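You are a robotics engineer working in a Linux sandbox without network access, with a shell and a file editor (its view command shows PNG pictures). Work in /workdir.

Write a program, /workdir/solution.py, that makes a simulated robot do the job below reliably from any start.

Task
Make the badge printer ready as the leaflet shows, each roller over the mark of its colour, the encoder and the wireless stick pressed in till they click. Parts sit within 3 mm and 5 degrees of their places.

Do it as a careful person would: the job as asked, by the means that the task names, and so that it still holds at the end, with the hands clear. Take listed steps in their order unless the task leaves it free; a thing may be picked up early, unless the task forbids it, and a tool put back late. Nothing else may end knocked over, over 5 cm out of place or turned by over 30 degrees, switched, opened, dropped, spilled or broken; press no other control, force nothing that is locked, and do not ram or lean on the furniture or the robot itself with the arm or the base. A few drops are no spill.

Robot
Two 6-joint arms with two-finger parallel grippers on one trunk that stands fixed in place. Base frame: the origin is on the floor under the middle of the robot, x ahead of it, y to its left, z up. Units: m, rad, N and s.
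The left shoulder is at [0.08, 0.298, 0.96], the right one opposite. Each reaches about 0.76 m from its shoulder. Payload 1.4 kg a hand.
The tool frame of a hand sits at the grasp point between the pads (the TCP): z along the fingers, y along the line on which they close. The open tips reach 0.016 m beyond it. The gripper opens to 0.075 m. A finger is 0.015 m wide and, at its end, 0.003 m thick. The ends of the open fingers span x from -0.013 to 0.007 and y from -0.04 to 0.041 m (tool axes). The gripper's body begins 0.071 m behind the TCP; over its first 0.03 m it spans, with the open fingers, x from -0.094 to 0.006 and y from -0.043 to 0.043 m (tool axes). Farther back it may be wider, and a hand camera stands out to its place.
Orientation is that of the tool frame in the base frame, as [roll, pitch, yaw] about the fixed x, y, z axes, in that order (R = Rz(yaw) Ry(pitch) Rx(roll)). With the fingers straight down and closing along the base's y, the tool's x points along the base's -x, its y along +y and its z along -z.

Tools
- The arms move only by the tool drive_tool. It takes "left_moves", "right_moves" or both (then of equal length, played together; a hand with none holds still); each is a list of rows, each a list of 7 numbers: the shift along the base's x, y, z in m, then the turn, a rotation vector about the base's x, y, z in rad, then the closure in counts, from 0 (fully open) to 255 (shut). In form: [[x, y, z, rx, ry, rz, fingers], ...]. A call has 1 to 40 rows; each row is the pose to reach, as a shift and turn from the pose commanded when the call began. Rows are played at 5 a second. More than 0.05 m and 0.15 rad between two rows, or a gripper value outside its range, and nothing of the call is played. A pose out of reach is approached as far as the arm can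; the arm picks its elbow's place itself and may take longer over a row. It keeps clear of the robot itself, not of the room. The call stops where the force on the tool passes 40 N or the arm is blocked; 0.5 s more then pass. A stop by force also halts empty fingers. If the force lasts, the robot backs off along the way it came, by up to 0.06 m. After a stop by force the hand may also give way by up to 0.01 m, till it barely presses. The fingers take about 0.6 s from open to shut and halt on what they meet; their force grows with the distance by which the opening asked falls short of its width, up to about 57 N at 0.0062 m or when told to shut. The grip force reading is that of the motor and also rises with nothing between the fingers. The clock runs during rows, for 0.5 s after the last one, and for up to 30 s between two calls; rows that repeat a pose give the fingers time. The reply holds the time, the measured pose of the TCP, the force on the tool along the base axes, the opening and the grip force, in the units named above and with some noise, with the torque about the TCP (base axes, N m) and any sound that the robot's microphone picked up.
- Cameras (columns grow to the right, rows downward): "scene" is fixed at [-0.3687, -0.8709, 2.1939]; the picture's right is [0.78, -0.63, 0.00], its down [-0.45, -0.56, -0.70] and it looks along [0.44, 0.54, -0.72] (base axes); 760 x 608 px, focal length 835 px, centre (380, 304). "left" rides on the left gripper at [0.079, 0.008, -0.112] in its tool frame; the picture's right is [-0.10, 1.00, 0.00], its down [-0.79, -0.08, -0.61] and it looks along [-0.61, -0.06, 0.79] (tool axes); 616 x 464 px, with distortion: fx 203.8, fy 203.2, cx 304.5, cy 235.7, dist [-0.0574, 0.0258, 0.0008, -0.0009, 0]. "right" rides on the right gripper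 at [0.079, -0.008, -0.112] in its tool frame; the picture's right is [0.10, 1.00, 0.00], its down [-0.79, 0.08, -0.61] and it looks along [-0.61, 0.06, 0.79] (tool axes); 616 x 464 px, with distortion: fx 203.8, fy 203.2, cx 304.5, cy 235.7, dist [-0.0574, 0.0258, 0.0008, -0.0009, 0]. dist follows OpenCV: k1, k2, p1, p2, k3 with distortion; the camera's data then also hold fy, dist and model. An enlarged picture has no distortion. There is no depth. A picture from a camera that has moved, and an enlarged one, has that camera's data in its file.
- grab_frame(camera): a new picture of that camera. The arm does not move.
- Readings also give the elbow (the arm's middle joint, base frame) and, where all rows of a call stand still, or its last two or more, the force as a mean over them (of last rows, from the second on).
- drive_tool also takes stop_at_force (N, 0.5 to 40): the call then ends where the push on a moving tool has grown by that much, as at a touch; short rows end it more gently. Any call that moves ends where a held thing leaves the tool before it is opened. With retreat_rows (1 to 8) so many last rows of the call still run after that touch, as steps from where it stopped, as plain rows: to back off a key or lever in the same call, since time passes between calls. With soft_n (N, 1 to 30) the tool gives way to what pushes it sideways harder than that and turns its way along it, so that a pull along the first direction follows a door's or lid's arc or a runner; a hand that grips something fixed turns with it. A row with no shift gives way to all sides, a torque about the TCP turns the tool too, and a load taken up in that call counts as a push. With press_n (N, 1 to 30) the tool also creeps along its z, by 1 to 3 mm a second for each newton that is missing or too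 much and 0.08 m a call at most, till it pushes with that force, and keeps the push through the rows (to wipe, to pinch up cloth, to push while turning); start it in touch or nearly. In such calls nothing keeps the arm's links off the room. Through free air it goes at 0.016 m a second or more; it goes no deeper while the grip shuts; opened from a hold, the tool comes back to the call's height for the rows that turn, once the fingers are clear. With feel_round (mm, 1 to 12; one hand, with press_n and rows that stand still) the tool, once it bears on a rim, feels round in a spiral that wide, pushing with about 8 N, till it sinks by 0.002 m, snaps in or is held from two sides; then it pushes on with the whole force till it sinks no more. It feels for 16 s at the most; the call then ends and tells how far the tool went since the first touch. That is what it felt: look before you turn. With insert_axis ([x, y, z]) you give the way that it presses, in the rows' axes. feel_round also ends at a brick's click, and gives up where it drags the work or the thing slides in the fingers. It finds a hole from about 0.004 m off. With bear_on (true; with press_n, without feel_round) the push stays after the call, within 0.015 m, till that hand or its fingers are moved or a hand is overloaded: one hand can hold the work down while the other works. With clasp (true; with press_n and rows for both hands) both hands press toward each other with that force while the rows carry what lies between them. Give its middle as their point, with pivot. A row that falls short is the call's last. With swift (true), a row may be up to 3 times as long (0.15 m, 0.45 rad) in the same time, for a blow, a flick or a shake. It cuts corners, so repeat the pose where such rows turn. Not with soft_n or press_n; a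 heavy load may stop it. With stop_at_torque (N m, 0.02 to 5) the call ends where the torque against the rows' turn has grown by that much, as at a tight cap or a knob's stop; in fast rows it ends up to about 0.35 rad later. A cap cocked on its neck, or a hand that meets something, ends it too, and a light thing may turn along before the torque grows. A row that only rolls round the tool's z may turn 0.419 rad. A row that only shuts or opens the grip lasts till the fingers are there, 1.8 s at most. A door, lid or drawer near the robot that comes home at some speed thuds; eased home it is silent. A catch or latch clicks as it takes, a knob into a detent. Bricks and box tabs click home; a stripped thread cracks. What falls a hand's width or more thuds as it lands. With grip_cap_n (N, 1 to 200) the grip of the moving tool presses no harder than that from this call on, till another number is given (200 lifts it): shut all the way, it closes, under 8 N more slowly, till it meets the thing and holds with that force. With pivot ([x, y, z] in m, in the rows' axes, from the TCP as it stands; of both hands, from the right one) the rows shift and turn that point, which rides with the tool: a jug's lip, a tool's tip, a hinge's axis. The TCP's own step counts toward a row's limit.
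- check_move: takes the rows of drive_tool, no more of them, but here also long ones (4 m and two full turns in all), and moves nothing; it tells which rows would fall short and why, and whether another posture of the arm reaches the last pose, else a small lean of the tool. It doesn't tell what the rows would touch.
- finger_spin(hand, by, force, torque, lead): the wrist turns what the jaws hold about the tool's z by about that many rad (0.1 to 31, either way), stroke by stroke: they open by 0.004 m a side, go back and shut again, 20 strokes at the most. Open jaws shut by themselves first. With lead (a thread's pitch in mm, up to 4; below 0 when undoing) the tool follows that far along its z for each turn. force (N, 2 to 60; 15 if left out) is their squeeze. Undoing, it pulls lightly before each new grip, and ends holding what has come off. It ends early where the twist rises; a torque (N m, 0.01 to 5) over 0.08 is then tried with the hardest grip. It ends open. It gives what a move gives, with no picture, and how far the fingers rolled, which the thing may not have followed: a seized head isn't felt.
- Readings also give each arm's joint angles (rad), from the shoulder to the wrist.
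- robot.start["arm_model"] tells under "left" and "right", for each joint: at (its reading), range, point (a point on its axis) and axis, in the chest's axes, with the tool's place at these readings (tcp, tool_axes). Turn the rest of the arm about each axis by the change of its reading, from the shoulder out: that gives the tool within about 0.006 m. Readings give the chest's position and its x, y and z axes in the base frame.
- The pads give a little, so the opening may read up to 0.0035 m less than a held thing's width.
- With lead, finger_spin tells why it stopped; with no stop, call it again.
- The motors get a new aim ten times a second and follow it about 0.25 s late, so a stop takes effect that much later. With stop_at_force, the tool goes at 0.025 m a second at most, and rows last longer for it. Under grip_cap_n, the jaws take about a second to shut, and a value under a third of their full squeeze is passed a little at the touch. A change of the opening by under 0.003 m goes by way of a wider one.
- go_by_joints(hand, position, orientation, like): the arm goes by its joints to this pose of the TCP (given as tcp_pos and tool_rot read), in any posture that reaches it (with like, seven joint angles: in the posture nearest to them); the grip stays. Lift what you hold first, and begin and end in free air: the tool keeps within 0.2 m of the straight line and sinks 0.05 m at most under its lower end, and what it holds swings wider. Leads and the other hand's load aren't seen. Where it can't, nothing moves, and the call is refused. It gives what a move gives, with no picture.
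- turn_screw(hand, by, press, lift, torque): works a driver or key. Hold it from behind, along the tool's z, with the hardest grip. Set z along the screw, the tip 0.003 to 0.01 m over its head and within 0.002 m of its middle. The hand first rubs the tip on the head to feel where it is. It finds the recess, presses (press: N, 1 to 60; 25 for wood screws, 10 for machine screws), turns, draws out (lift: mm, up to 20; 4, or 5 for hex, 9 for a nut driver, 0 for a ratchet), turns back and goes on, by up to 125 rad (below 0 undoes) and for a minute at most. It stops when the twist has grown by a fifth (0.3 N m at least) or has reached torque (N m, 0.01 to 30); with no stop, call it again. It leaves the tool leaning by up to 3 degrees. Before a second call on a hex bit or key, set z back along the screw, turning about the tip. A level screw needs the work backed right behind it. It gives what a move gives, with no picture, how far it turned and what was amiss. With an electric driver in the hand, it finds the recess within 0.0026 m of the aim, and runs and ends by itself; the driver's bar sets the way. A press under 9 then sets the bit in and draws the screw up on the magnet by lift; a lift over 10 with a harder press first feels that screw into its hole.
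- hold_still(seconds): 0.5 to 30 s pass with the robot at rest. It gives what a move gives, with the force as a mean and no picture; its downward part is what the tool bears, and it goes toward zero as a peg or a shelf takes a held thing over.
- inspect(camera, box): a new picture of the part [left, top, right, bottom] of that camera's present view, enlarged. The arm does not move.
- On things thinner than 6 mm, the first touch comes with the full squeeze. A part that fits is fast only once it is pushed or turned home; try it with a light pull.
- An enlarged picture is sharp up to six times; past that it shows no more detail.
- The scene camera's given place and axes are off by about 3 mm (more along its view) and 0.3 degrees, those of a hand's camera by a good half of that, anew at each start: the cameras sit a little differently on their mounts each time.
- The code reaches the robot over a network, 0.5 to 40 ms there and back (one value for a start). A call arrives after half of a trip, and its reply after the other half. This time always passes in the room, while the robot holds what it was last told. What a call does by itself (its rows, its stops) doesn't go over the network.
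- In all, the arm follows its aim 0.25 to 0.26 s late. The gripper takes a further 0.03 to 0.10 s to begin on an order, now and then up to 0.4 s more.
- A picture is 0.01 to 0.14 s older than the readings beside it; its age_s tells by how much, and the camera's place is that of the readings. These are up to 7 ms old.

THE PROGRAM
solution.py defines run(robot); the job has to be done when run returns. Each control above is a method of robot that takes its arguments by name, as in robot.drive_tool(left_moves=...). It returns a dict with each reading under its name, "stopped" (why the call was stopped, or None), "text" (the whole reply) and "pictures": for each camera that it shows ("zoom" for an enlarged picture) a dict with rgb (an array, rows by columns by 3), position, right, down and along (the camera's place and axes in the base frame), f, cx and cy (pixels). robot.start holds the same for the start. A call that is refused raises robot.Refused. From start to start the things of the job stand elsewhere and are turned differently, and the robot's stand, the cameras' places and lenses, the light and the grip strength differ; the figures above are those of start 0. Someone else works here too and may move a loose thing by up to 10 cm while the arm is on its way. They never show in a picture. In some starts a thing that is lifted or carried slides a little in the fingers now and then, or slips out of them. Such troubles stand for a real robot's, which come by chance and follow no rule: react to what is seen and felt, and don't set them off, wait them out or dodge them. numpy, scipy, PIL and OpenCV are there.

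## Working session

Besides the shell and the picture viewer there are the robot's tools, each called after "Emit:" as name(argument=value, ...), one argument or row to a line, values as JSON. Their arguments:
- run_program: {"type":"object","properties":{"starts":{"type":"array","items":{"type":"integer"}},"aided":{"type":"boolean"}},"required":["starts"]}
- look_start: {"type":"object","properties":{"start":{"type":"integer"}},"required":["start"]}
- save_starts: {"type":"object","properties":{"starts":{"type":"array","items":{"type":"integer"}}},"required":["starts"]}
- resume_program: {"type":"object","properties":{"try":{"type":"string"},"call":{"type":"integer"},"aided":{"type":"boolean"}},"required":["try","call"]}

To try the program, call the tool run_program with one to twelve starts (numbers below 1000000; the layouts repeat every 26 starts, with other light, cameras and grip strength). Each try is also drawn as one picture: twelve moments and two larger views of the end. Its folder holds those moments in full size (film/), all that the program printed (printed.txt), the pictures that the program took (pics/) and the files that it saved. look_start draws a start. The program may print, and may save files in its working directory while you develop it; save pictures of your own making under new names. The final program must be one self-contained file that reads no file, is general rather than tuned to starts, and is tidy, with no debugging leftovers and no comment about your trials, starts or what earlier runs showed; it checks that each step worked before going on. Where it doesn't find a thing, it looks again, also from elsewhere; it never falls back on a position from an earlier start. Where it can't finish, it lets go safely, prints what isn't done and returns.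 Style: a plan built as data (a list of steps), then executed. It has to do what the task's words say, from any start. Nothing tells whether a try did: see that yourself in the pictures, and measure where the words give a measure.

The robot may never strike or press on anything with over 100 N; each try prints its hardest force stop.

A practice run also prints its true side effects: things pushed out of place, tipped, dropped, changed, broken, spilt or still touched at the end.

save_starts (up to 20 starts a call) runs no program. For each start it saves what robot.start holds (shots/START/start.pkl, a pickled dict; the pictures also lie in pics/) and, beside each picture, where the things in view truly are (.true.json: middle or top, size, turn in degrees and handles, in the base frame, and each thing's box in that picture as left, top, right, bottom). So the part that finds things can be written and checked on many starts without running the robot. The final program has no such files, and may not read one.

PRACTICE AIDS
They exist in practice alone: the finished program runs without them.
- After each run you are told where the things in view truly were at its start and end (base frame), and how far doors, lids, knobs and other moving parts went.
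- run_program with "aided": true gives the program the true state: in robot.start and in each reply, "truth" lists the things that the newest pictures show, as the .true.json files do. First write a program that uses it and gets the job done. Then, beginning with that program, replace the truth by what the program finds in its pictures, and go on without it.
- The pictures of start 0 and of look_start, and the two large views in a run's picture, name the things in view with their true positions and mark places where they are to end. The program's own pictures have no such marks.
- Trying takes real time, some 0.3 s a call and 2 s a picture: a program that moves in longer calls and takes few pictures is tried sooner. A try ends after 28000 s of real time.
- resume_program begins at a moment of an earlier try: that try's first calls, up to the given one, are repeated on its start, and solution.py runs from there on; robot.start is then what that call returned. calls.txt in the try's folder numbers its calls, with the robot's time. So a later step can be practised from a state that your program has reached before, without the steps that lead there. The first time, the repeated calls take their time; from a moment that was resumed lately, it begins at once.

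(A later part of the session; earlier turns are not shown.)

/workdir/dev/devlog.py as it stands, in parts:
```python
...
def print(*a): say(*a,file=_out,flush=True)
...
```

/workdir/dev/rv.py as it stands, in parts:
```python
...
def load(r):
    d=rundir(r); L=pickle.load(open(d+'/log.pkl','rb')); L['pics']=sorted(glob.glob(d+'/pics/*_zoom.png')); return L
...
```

```bash
cd /workdir/dev; cat src/h_job.py aided.py devlog.py; cat fake.py sim.py t16.py t36.py rv.py lib.py
```

```text
# ---------------------------------------------------------------- doing the job

def limits(across, along, height, tilt, yaw):
    return np.array([across * MM, along * MM, height * MM, tilt * DEG, tilt * DEG, yaw * DEG])


def level_doubt(mm, degrees):
    """The doubt about something that stands on the table."""
    return np.diag(limits(mm, mm, 0.3, 0.1, degrees) ** 2)


def grip_doubt(along, across, pitch, other):
    """The doubt about a part between the pads, in the tool's axes."""
    return np.diag(np.r_[np.array([along, across, along]) * MM, np.array([other, pitch, other]) * DEG] ** 2)


SURPRISE = spread(3.5, 0.6)
JUST_GRIPPED, FIRM, SLID = grip_doubt(1.5, 0.8, 2, 1.2), grip_doubt(0.3, 0.2, 0.5, 0.3), grip_doubt(4, 0.8, 7, 1.2)


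HOVER, NUDGE, ENTRIES = 0.006, 5.0, 16
SPOTS = np.array(list(product(np.linspace(-4, 4, 21) * MM, repeat=2)))


def caught(misses, catch):
    """The chance that guides catch a part that seems to miss them by some shifts."""
    return 1 / (1 + np.sum((misses / catch) ** 4, -1))


def half_turns(seat, pose):
    return HALF_TURN if (inv(seat) @ pose)[0, 0] < 0 else np.eye(4)


class Job:
    def __init__(self, robot):
        self.robot, self.belief = robot, Belief()
        self.arms = [Arm(robot, name, self.belief) for name in SIDES]
        self.fixtures = make_fixtures()
        self.printer = self.fixtures[0]
        self.parts, self.fitted = make_parts(self.printer), []

    def things(self):
        return [thing for thing in self.fixtures + self.parts if thing.pose is not None]

    def scene(self, but=None):
        return [(thing.shape, thing.pose) for thing in self.things() if thing is not but]

    def blocks(self, but=None):
        return [(thing.shape if thing.name == "leaflet" else thing.block, thing.pose) for thing in self.things() if thing is not but]

    def put(self, thing, pose, doubt):
        thing.pose = pose
        if thing.first_pose is None:
            thing.first_pose = pose
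        self.belief.renew(thing, doubt)

    # -- looking

    def observe(self, arm, view, thing):
        """Takes in what a picture from an arm's present pose tells about a thing."""
        view.pose = arm.tool @ arm.mount
        others, doubt = self.scene(thing) + arm.body(), self.belief.doubt(arm, thing)
        fit = align([view], thing.shape, thing.pose, doubt, others)
        if 0 < fit.quality < 0.55:
            to_thing = adjoint(inv(thing.pose) @ arm.tool)
            wider = align([view], thing.shape, thing.pose, doubt + to_thing @ SURPRISE @ to_thing.T, others)
            if wider.quality > max(fit.quality + 0.1, 0.35) and wider.count > 6:
                self.belief.fade(arm, 1.0, np.pad(SURPRISE, (0, 6)))
                fit = wider
        seen = fit.quality > 0.3 and fit.count > 6
        if seen:
            self.belief.learn(arm, thing, fit)
        return seen

    def observe_held(self, arm, view):
        """Measures how a part lies in the fingers; it counts as slid only if that fits clearly better."""
        part, view.pose = arm.held, arm.tool @ arm.mount
        to_part = adjoint(inv(arm.hold) @ frame(PAD))
        firm, slid = (align([view], part.shape, part.pose, to_part @ doubt @ to_part.T, self.scene(part) + arm.body())
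                      for doubt in (arm.hold_doubt, SLID))
        fit = slid if slid.quality > firm.quality + 0.08 else firm
        if fit.quality > 0.27:
            arm.hold, arm.hold_doubt = inv(arm.tool) @ fit.pose, FIRM
            arm.correct(0)
        return fit.quality > 0.27

    def look_at(self, arm, part):
        sizes = np.sqrt(np.diag(self.belief.doubt(arm, part))[:3].max())
        view = arm.picture_of(carry(part.pose, part.block.corners), 14 + 3000 * sizes)
        return self.observe(arm, view, part)

    def look_at_seat(self, arm, part):
        around = part.block.corners + np.sign(part.block.corners - part.block.middle) * (0.03, 0.03, 0)
        view = arm.picture_of(np.r_[carry(part.seat(), around), carry(part.pose, part.block.corners)], 6)
        if arm.held:
            self.observe_held(arm, view)
        for thing in [self.printer] + [other for other in self.fitted if other.shape.high[2] > 0.04]:
            self.observe(arm, view, thing)
        return view

    # -- handling

    def pick(self, part, move):
        arm = move.arm
        for other in self.arms:
            if other is not arm:
                other.fold(self.blocks())
        tips = carry(part.pose @ move.grasp, fingers(0).corners)[:, 2].min()
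        clear = carry(part.pose, part.shape.corners)[:, 2].max() - tips + 0.008
        arm.opening = move.pick_gap
        arm.travel(shifted(part.pose @ move.grasp, UP * (clear + 0.035)), self.blocks())
        pads, fine = frame(PAD), np.diag(1 / limits(2, 1.2, 1.5, 2, 2))
        if not self.look_at(arm, part):
            raise Trouble("it is not where it was")
        arm.glide(shifted(part.pose @ move.grasp, UP * clear))
        if not self.look_at(arm, part):
            raise Trouble("it is not where it was")
        arm.settle(shifted(part.pose @ move.grasp, UP * clear) @ pads, pads, fine / 2)
        arm.glide(part.pose @ move.grasp)
        arm.settle(part.pose @ move.grasp @ pads, pads, fine)
        arm.set_fingers(0)
        if abs(arm.gap + 0.001 - move.width) > 0.004:
            raise Trouble("the fingers missed it")
        arm.held, arm.hold, arm.hold_doubt, arm.grip = part, inv(move.grasp), JUST_GRIPPED, arm.gap
        arm.glide(shifted(arm.tool, UP * LIFT))

    def line_up(self, arm, part, gate):
        """Brings a part, by sight, to where a turn of the shoulder alone takes it down through a pose."""
        across = 0.4 * part.catch
        sizes = np.r_[across, across, 3 * MM, 1.7 * DEG, 1.7 * DEG, np.clip(across / norm(part.shape.high[:2]), 0.4 * DEG, 2 * DEG)]
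        for left in range(4, -1, -1):
            self.look_at_seat(arm, part)
            dip = arm.motions(arm.hold)[:, 1]
            shear = np.eye(6) - np.outer(dip / dip[2] * (1, 1, 0, 1, 1, 1), np.eye(6)[2])
            goal, measure = gate() @ nudge(dip / dip[2] * HOVER), shear / sizes[:, None]
            if not left or norm(measure @ offset(part.pose, goal)) < 1.3:
                return dip
            arm.settle(goal, arm.hold, measure, 3)

    def lower(self, arm, part, goal, beyond):
        """Lowers a part in short steps until it is down or goes no further; tells the height that is left."""
        urge, height = np.zeros(6), part.pose[2, 3] - goal[2, 3]
        while height > 0.0015:
            way, step = goal[:2, 3] - part.pose[:2, 3], min(height + beyond, 0.009)
            short = arm.follow(arm.line(arm.tool, shifted(arm.tool, np.r_[way, -step])), 0.004, urge=urge)
            before, height = height, part.pose[2, 3] - goal[2, 3]
            if before - height < 0.0012:
                break
            urge += 0.5 * short
        return height

    def press(self, arm, force):
        arm.follow(arm.line(arm.tool, shifted(arm.tool, -UP * 0.002)), 0.008, -UP * force)

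    def push_home(self, arm, part, goal, beyond):
        """Takes a part down to a pose, with a push where it catches or has to click; tells whether it got there."""
        if part.click:
            for force in (part.click, 1.4 * part.click):
                self.press(arm, force)
                if "snap" in arm.heard or part.pose[2, 3] - goal[2, 3] > part.guide - 0.002:
                    break
            return "snap" in arm.heard
        height = self.lower(arm, part, goal, beyond)
        while height > 0.0025:
            self.press(arm, NUDGE)
            before, height = height, self.lower(arm, part, goal, beyond)
            if before - height < 0.002:
                break
        self.look_at_seat(arm, part)
        return part.pose[2, 3] - goal[2, 3] < min(0.003, part.guide / 2)

    def insert(self, arm, part, move):
        """Tries to enter a part into its guides, each time where they are then likeliest to be."""
        flip = half_turns(part.seat(), move.target.pose)
        drop = round(move.target.pose[2, 3] - part.seat()[2, 3], 3) * (not part.click)
        level, spot, odds = part.guide, np.zeros(2), np.exp(-norm(SPOTS, axis=1) / 0.0007)

        def goal(height):
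            return part.seat() @ frame((*spot, height)) @ flip

        arm.heard = ""
        arm.travel(goal(level + 0.025) @ inv(arm.hold), self.blocks(part))
        self.look_at_seat(arm, part)
        for _ in range(ENTRIES):
            arm.glide(goal(level + HOVER) @ inv(arm.hold))
            dip = self.line_up(arm, part, lambda: goal(level))
            depth = part.pose[2, 3] - goal(level - 0.004)[2, 3]
            arm.follow(np.array([arm.joints, arm.joints - np.eye(6)[1] * depth / dip[2]]), 0.004)
            tried = carry(inv(part.seat()), part.pose[:3, 3])[:2]
            if self.push_home(arm, part, goal(drop), 0.002 * (drop == 0)):
                return
            height = part.pose[2, 3] - part.seat()[2, 3]
            level = part.guide if height > part.guide - 0.008 else height
            odds *= 1 - 0.6 * caught(SPOTS - tried, part.catch)
            spot = SPOTS[np.argmax(caught(SPOTS[:, None] - SPOTS, part.catch) @ odds)]
            arm.glide(shifted(arm.tool, UP * (level + HOVER + 0.004 - height)))
        raise Trouble("it does not go in")

    def place(self, part, move, seated):
        arm = move.arm
        if seated:
            self.insert(arm, part, move)
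            pose = part.seat() @ half_turns(part.seat(), part.pose)
        else:
            pose = move.target.pose
            arm.travel(shifted(pose, UP * 0.025) @ inv(arm.hold), self.blocks(part))
            self.observe_held(arm, arm.picture_of(carry(part.pose, part.block.corners)))
            arm.glide(shifted(pose, UP * 0.008) @ inv(arm.hold))
            self.lower(arm, part, pose, 0.003)
        arm.set_fingers(move.place_gap)
        arm.held = None
        self.put(part, pose, spread(1.5, 2) if seated else level_doubt(3, 3))
        arm.glide(shifted(arm.tool, UP * 0.04))
        if seated:
            self.observe(arm, self.look_at_seat(arm, part), part)
            self.fitted.append(part)
        else:
            self.look_at(arm, part)

    def fit(self, part):
        for _ in range(3):
            move = plan_move(part, self.arms, self.things())
            if move is None:
                return False
            seated = norm(move.target.pose[:2, 3] - part.seat()[:2, 3]) < 0.002
            self.pick(part, move)
            self.place(part, move, seated)
            if seated:
                return True
NAMES={'feed roller':'feed roller','cleaning roller':'cleaning roller','encoder':'card encoder','ribbon cassette':'ribbon cassette','hood':'printer hood','hopper':'card hopper','card stack':'blank card stack','card weight':'card weight','hopper lid':'hopper lid','catcher':'card catcher','wireless stick':'wireless stick','printer':'badge printer','roller rest':'roller rest','stick stand':'stick stand'}
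def aided_setup(robot):
    job=LOG['job']=Job(robot)
    T={t['name']:t for t in robot.start['truth']}
    s=min(LAY,key=lambda s:sum(min(norm(np.array(LAY[s][n][:2])-T[n]['centre'][:2]),.1) for n in T if n in LAY[s])); L=LAY[s]; print('layout',s)
    for t in job.fixtures+job.parts:
        if t.name=='leaflet': job.put(t,job.printer.pose@flat(0.2 if s!=11 else 0.24,0.02,0),level_doubt(20,2)); continue
        c=L[NAMES[t.name]]
        if NAMES[t.name] in T: c=[*T[NAMES[t.name]]['centre'][:2],T[NAMES[t.name]]['yaw']]
        job.put(t,flat(c[0],c[1],{'feed roller':.757,'cleaning roller':.757,'wireless stick':.75}.get(t.name,.74),(c[2]+90)*DEG),level_doubt(3,1))
    LOG['survey']=[]; LOG['layout']=s
    sc=View(robot.start['pictures']['scene']); (u,v),z=sc.project(np.array([0.55,0.1,0.78])); hh=min(max(0.3*sc.f/z,48),300); w=hh*1.25
    u=np.clip(u,w,760-w); v=np.clip(v,hh,608-hh); robot.inspect(camera='scene',box=[int(u-w),int(v-hh),int(u+w),int(v+hh)]); LOG['n']+=1
    for x,z,tilt in ((0.36,1.02,14),(0.49,1.05,35)):
      for arm,y in zip(job.arms,(0.42,-0.14)):
        arm.opening=FULL_GAP if x<.4 else 0
        arm.go_to(frame((x,y,z),hand_rotation(0,tilt*DEG)))
        if x<.4: arm.grey=arm.picture([108,10,508,310]).grey; arm.find_fingers(); arm.set_fingers(0)
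        views=[arm.picture(b) for b in ([50,30,350,255],[266,30,566,255])]
        for view in views:
            job.observe(arm,view,job.printer)
            for p in job.parts:
                if view.holds(view.project(p.pose[:3,3])[0],20): job.observe(arm,view,p)
        LOG['survey']+=[dict(n=v.n,arm=arm.name,cam=arm.tool@arm.mount,tool=arm.tool,grey=arm.grey,motors=arm.motors,mount=arm.mount) for v in views]
        print(arm.name,'errors',f6(arm.errors[:6]*SC),f6(arm.errors[6:12]/DEG))
    LOG['poses']={t.name:t.pose for t in job.things()}
    return job
def run(robot):
    try:
        job=aided_setup(robot)
        for p in job.parts:
          for attempt in range(2):
            try:
                if not job.fit(p): say('no plan',p.name)
                break
            except Trouble as e:
                print('TROUBLE',e); say('trouble',p.name,e,'t%d'%LOG['time'])
                for arm in job.arms:
                    if arm.held or arm.opening==0:
                        arm.picture([108,10,508,310]); arm.set_fingers(min(arm.gap+.01,FULL_GAP)); arm.held=None
                        arm.glide(shifted(arm.tool,UP*0.05))
                    arm.fold(job.blocks())
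                r=robot.inspect(camera='scene',box=[150,100,650,500]); LOG['n']+=1
                t=[t for t in r['truth'] if t['name']==NAMES[p.name]]; say(t and {k:v for k,v in t[0].items() if k in ('centre','yaw','size','tilt')})
                if not t or abs(t[0]['centre'][2]-carry(p.first_pose,p.shape.middle)[2])>.003: break
                job.put(p,flat(*t[0]['centre'][:2],p.first_pose[2,3],(t[0]['yaw']+90)*DEG),level_doubt(3,1))
    except Exception: say(traceback.format_exc()[-500:])
    finally: save_log()

# ======== development only
import pickle, time, traceback
np.set_printoptions(precision=2,suppress=True,linewidth=200)
_out=open('log.txt','w'); say=print
def print(*a): say(*a,file=_out,flush=True)
SC=np.r_[[1/MM]*3,[1/DEG]*3]
LOG=dict(n=0,fits=[],moves=[],calls=0)
def f6(v): return '['+' '.join('%.1f'%x for x in v)+']'
def wrap(cls,name,after):
    old=getattr(cls,name)
    def new(self,*a,**k):
        r=old(self,*a,**k); after(self,r,*a,**k); return r
    setattr(cls,name,new)
def _pic(self,r,box): LOG['n']+=1; r.n=LOG['n']
wrap(Arm,'picture',_pic)
_align=align
def align(views,shape,prior,cov,others=(),**k):
    t0=time.time(); fit=_align(views,shape,prior,cov,others,**k)
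    job=LOG['job']; names={id(t.shape):t.name for t in job.fixtures+job.parts}; names[id(HAND_BODY)]='body'
    for g in range(77): names[id(fingers(g))]=g
    nm=names.get(id(shape),'?'); n=getattr(views[0],'n',0)
    if not k.get('rounds'):
        print('    pic%d %s q%.2f n%d d%s sd%s %.1fs'%(n,nm,fit.quality,fit.count,f6(offset(prior,fit.pose)*SC),f6(np.sqrt(np.diag(cov))*SC),time.time()-t0))
        LOG['fits'].append(dict(n=n,name=nm,cam=views[0].pose,grey=views[0].grey,prior=prior,cov=cov,others=[(names.get(id(s)),T) for s,T in others],pose=fit.pose,q=fit.quality))
    return fit
_follow=Arm.follow
def follow(self,route,pace,push=None,urge=0.0):
    free=pace!=.004
    q0=self.joints.copy(); sag=self.sag.copy(); st=self.sticking.copy(); r=_follow(self,route,pace,push,urge)
    T=self.frames(route[-1])[-1]; way=np.sign(route[-1]-route[-2])
    LOG['moves'].append(dict(arm=self.name,q0=q0,want=route[-1],got=self.joints.copy(),motors=self.motors.copy(),way=way,sag=sag,st=st,free=free,pace=pace,held=self.held and self.held.name))
    print('  %s p%d%s dq%s miss%s mm%s gap%.1f t%.0f'%(self.name[0],pace/MM,'' if push is None else ' push%d'%-push[2],f6((route[-1]-q0)/DEG),f6((self.joints-route[-1])/DEG),f6((self.tool[:3,3]-T[:3,3])/MM),self.gap/MM,LOG['time']),
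          'REL'+f6(offset(self.held.seat(),self.held.pose)*SC) if self.held and norm(self.held.pose[:2,3]-self.held.seat()[:2,3])<.03 else '')
    return r
Arm.follow=follow
def _take(self,r,reply,*a,**k):
    LOG['calls']+=1; LOG['time']=reply['time']
    x=[l for l in reply['text'].split('\n') if not l.startswith(('left','right','time','chest','stops so far'))]
    if x or reply['stopped']: print('   !!',reply['stopped'],x)
wrap(Arm,'take_in',_take)
wrap(Arm,'set_fingers',lambda s,r,o: print('  fingers %.1f -> %.1f'%(o/MM,s.gap/MM)))
_plan=plan_move
def plan_move(part,arms,things):
    t0=time.time(); m=_plan(part,arms,things)
    if m is None: print('PLAN',part.name,'none'); return m
    d=lambda st: 'tilt%d q%s'%(np.arccos(-(st.pose@m.grasp)[2,2])/DEG+.5,np.round(m.arm.joints_for(st.pose@m.grasp)/DEG).astype(int))
    print('PLAN',part.name,m.arm.name,'cost%.1f w%d gaps %d %d'%(m.cost,m.width/MM+.5,m.pick_gap/MM,m.place_gap/MM),d(m.source),'->',d(m.target),'to',m.target.pose[:3,3]*1000,'calls',LOG['calls'],'%.1fs'%(time.time()-t0))
    return m
plan_move.__doc__=''
def save_log(): pickle.dump({k:v for k,v in LOG.items() if k!='job'},open('log.pkl','wb'))

def _placed(self,r,part,move,seated):
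    if seated:
        T=part.seat()@(HALF_TURN if (inv(part.seat())@part.pose)[0,0]<0 else np.eye(4)); d=offset(T,part.pose)*SC; print('DONE',part.name,f6(d))
        if abs(d[:3]).max()>1.6 or abs(d[4:]).max()>2.5: say('off:',part.name,f6(d))
wrap(Job,'place',_placed)
# a crude stand-in robot for smoke tests: perfect arms, blank pictures
import sys,pickle,os,numpy as np
os.chdir('/tmp'); g={}; exec(compile(open('/workdir/solution.py').read(),'/workdir/solution.py','exec'),g); globals().update({k:v for k,v in g.items() if not k.startswith('__')})
class R:
    class Refused(Exception): pass
    def __init__(s,n):
        s.start=pickle.load(open('/workdir/shots/%d/start.pkl'%n,'rb')); import json
        s.start['truth']=json.load(open('/workdir/shots/%d/pics/000_scene.true.json'%n)); 
        if isinstance(s.start['truth'],dict): s.start['truth']=s.start['truth'].get('things',s.start['truth'])
        s.T={h:frame(s.start[h+'_tcp_pos'],from_angles(s.start[h+'_tool_rot'])) for h in SIDES}; s.aim=dict(s.T); s.gap={h:.075 for h in SIDES}; s.t=0
    def reply(s):
        r=dict(time=s.t,stopped=None,text='time')
        for h in SIDES: r.update({h+'_tcp_pos':s.T[h][:3,3].tolist(),h+'_tool_rot':to_angles(s.T[h]),h+'_finger_gap':s.gap[h],h+'_wrist_force':[0,0,0]})
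        return r
    def go_by_joints(s,hand,position,orientation): s.T[hand]=s.aim[hand]=frame(position,from_angles(orientation)); return s.reply()
    def hold_still(s,seconds): return s.reply()
    def inspect(s,camera,box):
        k=616/(box[2]-box[0]); p=dict(s.start['pictures'][camera]); p.update(rgb=np.zeros((462,616,3),np.uint8),f=p['f']*k,cx=(p['cx']-box[0])*k,cy=(p['cy']-box[1])*k); return dict(s.reply(),pictures=dict(zoom=p))
    def drive_tool(s,left_moves=None,right_moves=None,**k):
        h='left' if left_moves else 'right'; rows=np.array(left_moves or right_moves); assert 0<len(rows)<=40
        d=np.diff(np.r_[np.zeros((1,7)),rows],axis=0); assert norm(d[:,:3],axis=1).max()<.05 and norm(d[:,3:6],axis=1).max()<.15,d
        a=s.aim[h]; s.T[h]=s.aim[h]=frame(a[:3,3]+rows[-1,:3],turn(rows[-1,3:6])@a[:3,:3]); s.t+=len(rows)*.2+.5
        s.gap[h]=.075*(1-rows[-1,6]/255) if rows[-1,6]<255 else g.get('WIDTH',0); return s.reply()
g['_align']=lambda views,shape,prior,cov,others=(),**k: Fit(prior,np.linalg.inv(spread(.1,.1)),.9,100)
pm=g['plan_move']
def pm2(*a):
    m=pm(*a); g['WIDTH']=m.width if m else 0; return m
g['plan_move']=pm2
g['run'](R(int(sys.argv[1])))
from lib import *
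LAY={int(k):v for k,v in json.load(open(os.path.dirname(os.path.abspath(__file__))+'/layouts.json')).items()}
LAY[4].update({'badge printer':dict(centre=[0.58,0.13,.79],yaw=-90),'stick stand':dict(LAY[4]['wireless stick'])})
LAY[8].update({'badge printer':dict(centre=[0.53,0.18,.79],yaw=-90)})
NAMES={'feed roller':'feed roller','cleaning roller':'cleaning roller','encoder':'card encoder','ribbon cassette':'ribbon cassette','hood':'printer hood','hopper':'card hopper','card stack':'blank card stack','card weight':'card weight','hopper lid':'hopper lid','catcher':'card catcher','wireless stick':'wireless stick','printer':'badge printer','roller rest':'roller rest','stick stand':'stick stand'}
class FakeArm:
    def __init__(s,n): s.name=n; s.side=SIDES[n]
    def joints_for(s,p): return postures(s.side,p)
def world(s):
    L=LAY[s%26]; fix=make_fixtures(); parts=make_parts(fix[0])
    for t in fix+parts:
        if t.name=='leaflet': t.pose=t.first_pose=fix[0].pose@flat(0.2 if s!=11 else 0.24,0.02,0); continue
        e=L[NAMES[t.name]]; c=e['centre']
        t.pose=t.first_pose=flat(c[0],c[1],{'feed roller':.757,'cleaning roller':.757,'wireless stick':.75}.get(t.name,.74),(e['yaw']+90)*DEG)
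    return parts,fix
def descr(m,pose):
    T=pose@m.grasp; q=postures(m.arm.side,T)
    return 't%d/b%d'%(np.arccos(-T[2,2])/DEG+.5,q[2]/DEG)
if __name__=='__main__':
  arms=[FakeArm(n) for n in SIDES]
  for s in [int(a) for a in sys.argv[1:]] or range(20):
    parts,fix=world(s); things=parts+fix; t0=time.time(); out=[]
    for p in parts:
        seat=p.seat(); o=p.name.split()[-1][:4]+':'
        for leg in range(3):
            m=plan_move(p,arms,things)
            if m is None: o+='FAIL'; break
            p.pose=m.target.pose; seated=norm(p.pose[:2,3]-seat[:2,3])<.002; drop=p.pose[2,3]-seat[2,3] if seated else 0
            o+='%s%.1f w%d %s>%s'%(m.arm.name[0].upper(),m.cost,m.width/MM+.5,descr(m,m.source.pose),descr(m,m.target.pose))+(' d%d'%(drop/MM+.5) if drop>1e-4 else '')+(' bank%d'%round(np.arcsin(m.grasp[2,1])/DEG) if abs(m.grasp[2,1])>.01 else '')
            if seated: break
            o+=' + '
        if m is None or m.cost>2.5 or leg: out.append(o)
        p.pose=seat
    print(s,'%.0fs'%(time.time()-t0),' | '.join(out),flush=True)
from sim import *
arms=[FakeArm(n) for n in SIDES]
def show(s,name):
    parts,fix=world(s); things=parts+fix
    for p in parts:
        seat=fix[0].pose@p.seat
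        if p.name==name: break
        p.pose=seat
    g=Grasps(p); ob=[(t.shape,t.pose) for t in things if t is not p]
    for arm in arms:
        for tag,pose,lift,o,sp in [('pick',p.pose,LIFT,ob+[(p.shape,p.pose)],PICK_SPARES)]+[('place%d'%(d/MM),shifted(seat,UP*d),p.guides.max()+.012-d,ob,PLACE_SPARES) for d in p.drops]:
            ch=np.isfinite(g.costs); e=np.full(len(ch),np.inf); e[ch]=g.ease(arm,pose,lift,ch)
            c,_=g.rate(arm,pose,lift,o,sp)
            k=np.argmin(e); T=pose@g.tools[k]
            print(s,name,arm.name,tag,'n ease',np.isfinite(e).sum(),'min %.2f'%e.min(),'n ok',np.isfinite(c).sum(),'min %.2f'%c.min(),'tilt',round(np.arccos(-T[2,2])/DEG),postures(arm.side,T)/DEG)
            if np.isfinite(e).any() and not np.isfinite(c).any():
                ks=np.flatnonzero(np.isfinite(e)); r=np.array([hand_room((pose@g.tools[k])[None],g.widths[k]+sp[-1],o)[0] for k in ks])
                k=ks[r.argmax()]; T=pose@g.tools[k]; b=hand_balls(round((g.widths[k]+sp[-1])/MM)); sh=room(carry(T,b[:,:3])[:,None],b[:,3:4],b[:,4:5],o)
                print('   best room %.2f'%r.max(),'tilt',round(np.arccos(-T[2,2])/DEG),'w',g.widths[k],'ball',b[sh.argmin()]/MM,carry(inv(pose)@T,b[sh.argmin(),:3])/MM)
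for a in sys.argv[1:]:
    s,n=a.split(':'); show(int(s),n)
from sim import *
from rv import load
FACES={'feed roller':(.757,(28,11),'red'),'cleaning roller':(.757,(28,8),'blue'),'encoder':(.76,(15,9),'yellow'),'ribbon cassette':(.768,(29,65),'purple'),'hood':(.802,(43,73),'teal'),'hopper':(.792,(30,46.4),'slate'),
'card stack':(.76,(27,43),'white'),'card weight':(.748,(26,41),'gold'),'hopper lid':(.7485,(30,46.4),'teal'),'catcher':(.768,(30,48),'beige'),'wireless stick':(.788,(4.5,9),'orange'),'roller rest':(.744,(42,46),'wood'),'stick stand':(.75,(16.5,14.3),'wood')}
for r in sys.argv[1:]:
    L=load(r); fx=make_fixtures(); TH={t.name:t for t in fx+make_parts(fx[0])}
    print(r)
    for name,(z,half,paint) in FACES.items():
        good=[];bad=[]; true=L['poses'][name]
        for s in L['survey']:
            v=View(loadpic(L['pics'][s['n']-1]),s['cam'],s['grey'])
            cov=[(fingers(0),s['tool']),(HAND_BODY,s['tool']),(TH['printer'].shape,L['poses']['printer'])]
            if 'roller' in name or 'stick' in name: cov2=[(TH[n].shape,L['poses'][n]) for n in ('feed roller','cleaning roller','wireless stick') if n!=name and name in('roller rest','stick stand')]
            else: cov2=[]
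            for sc,p in rectangles(v,z,np.array(half)*MM,paint,[cov[0],cov[2]]):
                p=shifted(p,UP*(true[2,3]-z)); f=align([v],TH[name].shape,p,level_doubt(4,6)+spread(1.5,.3),cov+cov2)
                d=offset(true,f.pose); ok=norm(d[:2])<.005 and abs(np.sin(d[5]))<.15
                who=min(L['poses'],key=lambda n:norm(L['poses'][n][:2,3]-f.pose[:2,3]))
                (good if ok else bad).append((f.quality*f.count/(f.count+3),'%.2f/%d%s'%(f.quality,f.count,'' if ok else ':'+who.split()[-1][:4]+'%d'%(norm(L['poses'][who][:2,3]-f.pose[:2,3])/MM)),sc))
        print('  %-15s'%name,' '.join(x[1] for x in sorted(good)[::-1][:3]),' || ',' '.join(x[1]+'(%.1f)'%x[2] for x in sorted(bad)[::-1][:4]))
# review of a run: python rv.py RUN pic[:name] ...
from lib import *
def shapes():
    fx=make_fixtures(); S={t.name:t.shape for t in fx+make_parts(fx[0])}; S['body']=HAND_BODY
    for g in range(77): S[g]=fingers(g)
    return S
SH=shapes()
def rundir(r): return sorted(glob.glob('/workdir/runs/%s*'%r))[0]
def load(r):
    d=rundir(r); L=pickle.load(open(d+'/log.pkl','rb')); L['pics']=sorted(glob.glob(d+'/pics/*_zoom.png')); return L
def view_of(L,f): return View(loadpic(L['pics'][f['n']-1]),f['cam'],f.get('grey'))
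def others_of(f): return [(SH[n],T) for n,T in f['others'] if n in SH]
if __name__=='__main__':
    L=load(sys.argv[1]); ims=[]
    for a in sys.argv[2:]:
        n=int(a.rstrip('r')); fs=[f for f in L['fits'] if f['n']==n]
        if not fs or a.endswith('r'): ims.append(cv2.imread(L['pics'][n-1])); continue
        v=view_of(L,fs[0]); im=np.clip(v.rgb[...,::-1]*(200/np.percentile(v.rgb,97)),0,255).astype(np.uint8).copy()
        for i,f in enumerate(fs):
            s=Strokes(View(loadpic(L['pics'][n-1]),f['cam'],f.get('grey')),SH[f['name']],f['pose'],others_of(f))
            for p,t,l in zip(s.at,s.tangent,s.length):
                cv2.line(im,tuple(int(x) for x in (p-t*l*.25)*16),tuple(int(x) for x in (p+t*l*.25)*16),[(0,255,0),(255,0,255),(0,255,255),(255,255,0)][i%4],1,cv2.LINE_AA,4)
        cv2.putText(im,a,(4,16),0,.6,(255,255,255),2); ims.append(im)
    ims=[cv2.resize(i,(616,462)) for i in ims]
    while len(ims)%2 and len(ims)>1: ims.append(ims[0]*0)
    cv2.imwrite('ov.png',np.vstack([np.hstack(ims[i:i+2]) for i in range(0,len(ims),2)]))
import glob,json,pickle,os,sys,time
_d=os.path.dirname(os.path.abspath(__file__))
for _f in sorted(glob.glob(_d+'/src/*.py')): exec(compile(open(_f).read(),_f,'exec'))
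from mont import mont
np.set_printoptions(precision=2,suppress=True,linewidth=170)
def loadpic(path):
    p=json.load(open(path[:-4]+'.json')); p['rgb']=cv2.imread(path)[...,::-1].copy(); return p
def draw(view,items,others=(),k=1,gain=1.0,col=None):
    im=np.clip(view.rgb[...,::-1]*gain,0,255).astype(np.uint8)
    im=cv2.resize(im,None,fx=k,fy=k,interpolation=cv2.INTER_CUBIC)
    for i,(sh,T) in enumerate(items):
        s=Strokes(view,sh,T,[x for j,x in enumerate(items) if j!=i]+list(others))
        for a,t,l in zip(s.at,s.tangent,s.length):
            p=((a-t*l*.25+.5)*k-.5)*16;q=((a+t*l*.25+.5)*k-.5)*16
            cv2.line(im,tuple(int(x) for x in p),tuple(int(x) for x in q),col or [(0,255,0),(255,0,255),(0,255,255),(255,255,0)][i%4],1,cv2.LINE_AA,4)
    return im
```

View /workdir/start0/pics/000_scene.png

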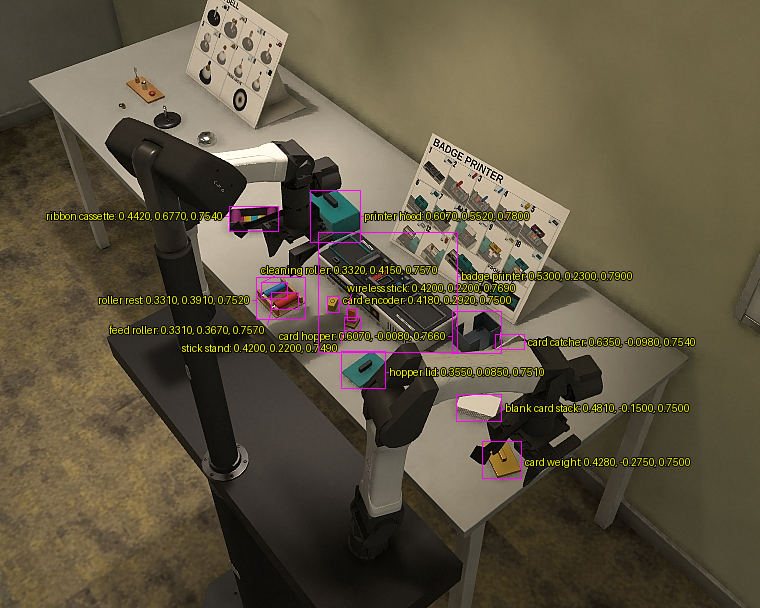

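```bash
cd /workdir/dev; ls ../runs; python - <<'P'
from rv import *
L=load('015_start5'); ims=[cv2.imread(L['pics'][s['n']-1]) for s in L['survey']]
print([i.shape for i in ims])
cv2.imwrite('ov.png',cv2.resize(np.vstack([np.hstack(ims[4:8]),np.hstack(ims[0:4])]),None,fx=.75,fy=.75,interpolation=cv2.INTER_AREA))
P
```

```text
002_start0
004_start0
005_start1
005_start10
005_start12
005_start15
005_start35
005_start44
005_start5
005_start9
006_start13
006_start14
006_start9
007_start9
008_start13
008_start14
009_start0
009_start11
009_start15
009_start16
009_start19
009_start2
009_start3
009_start4
009_start5
009_start6
009_start7
009_start8
010_start16
011_start1
012_start0
012_start2
012_start5
012_start9
013_start2
014_start2
015_start0
015_start5
015_start9
[(462, 616, 3), (462, 616, 3), (462, 616, 3), (462, 616, 3), (462, 616, 3), (462, 616, 3), (462, 616, 3), (462, 616, 3)]
```

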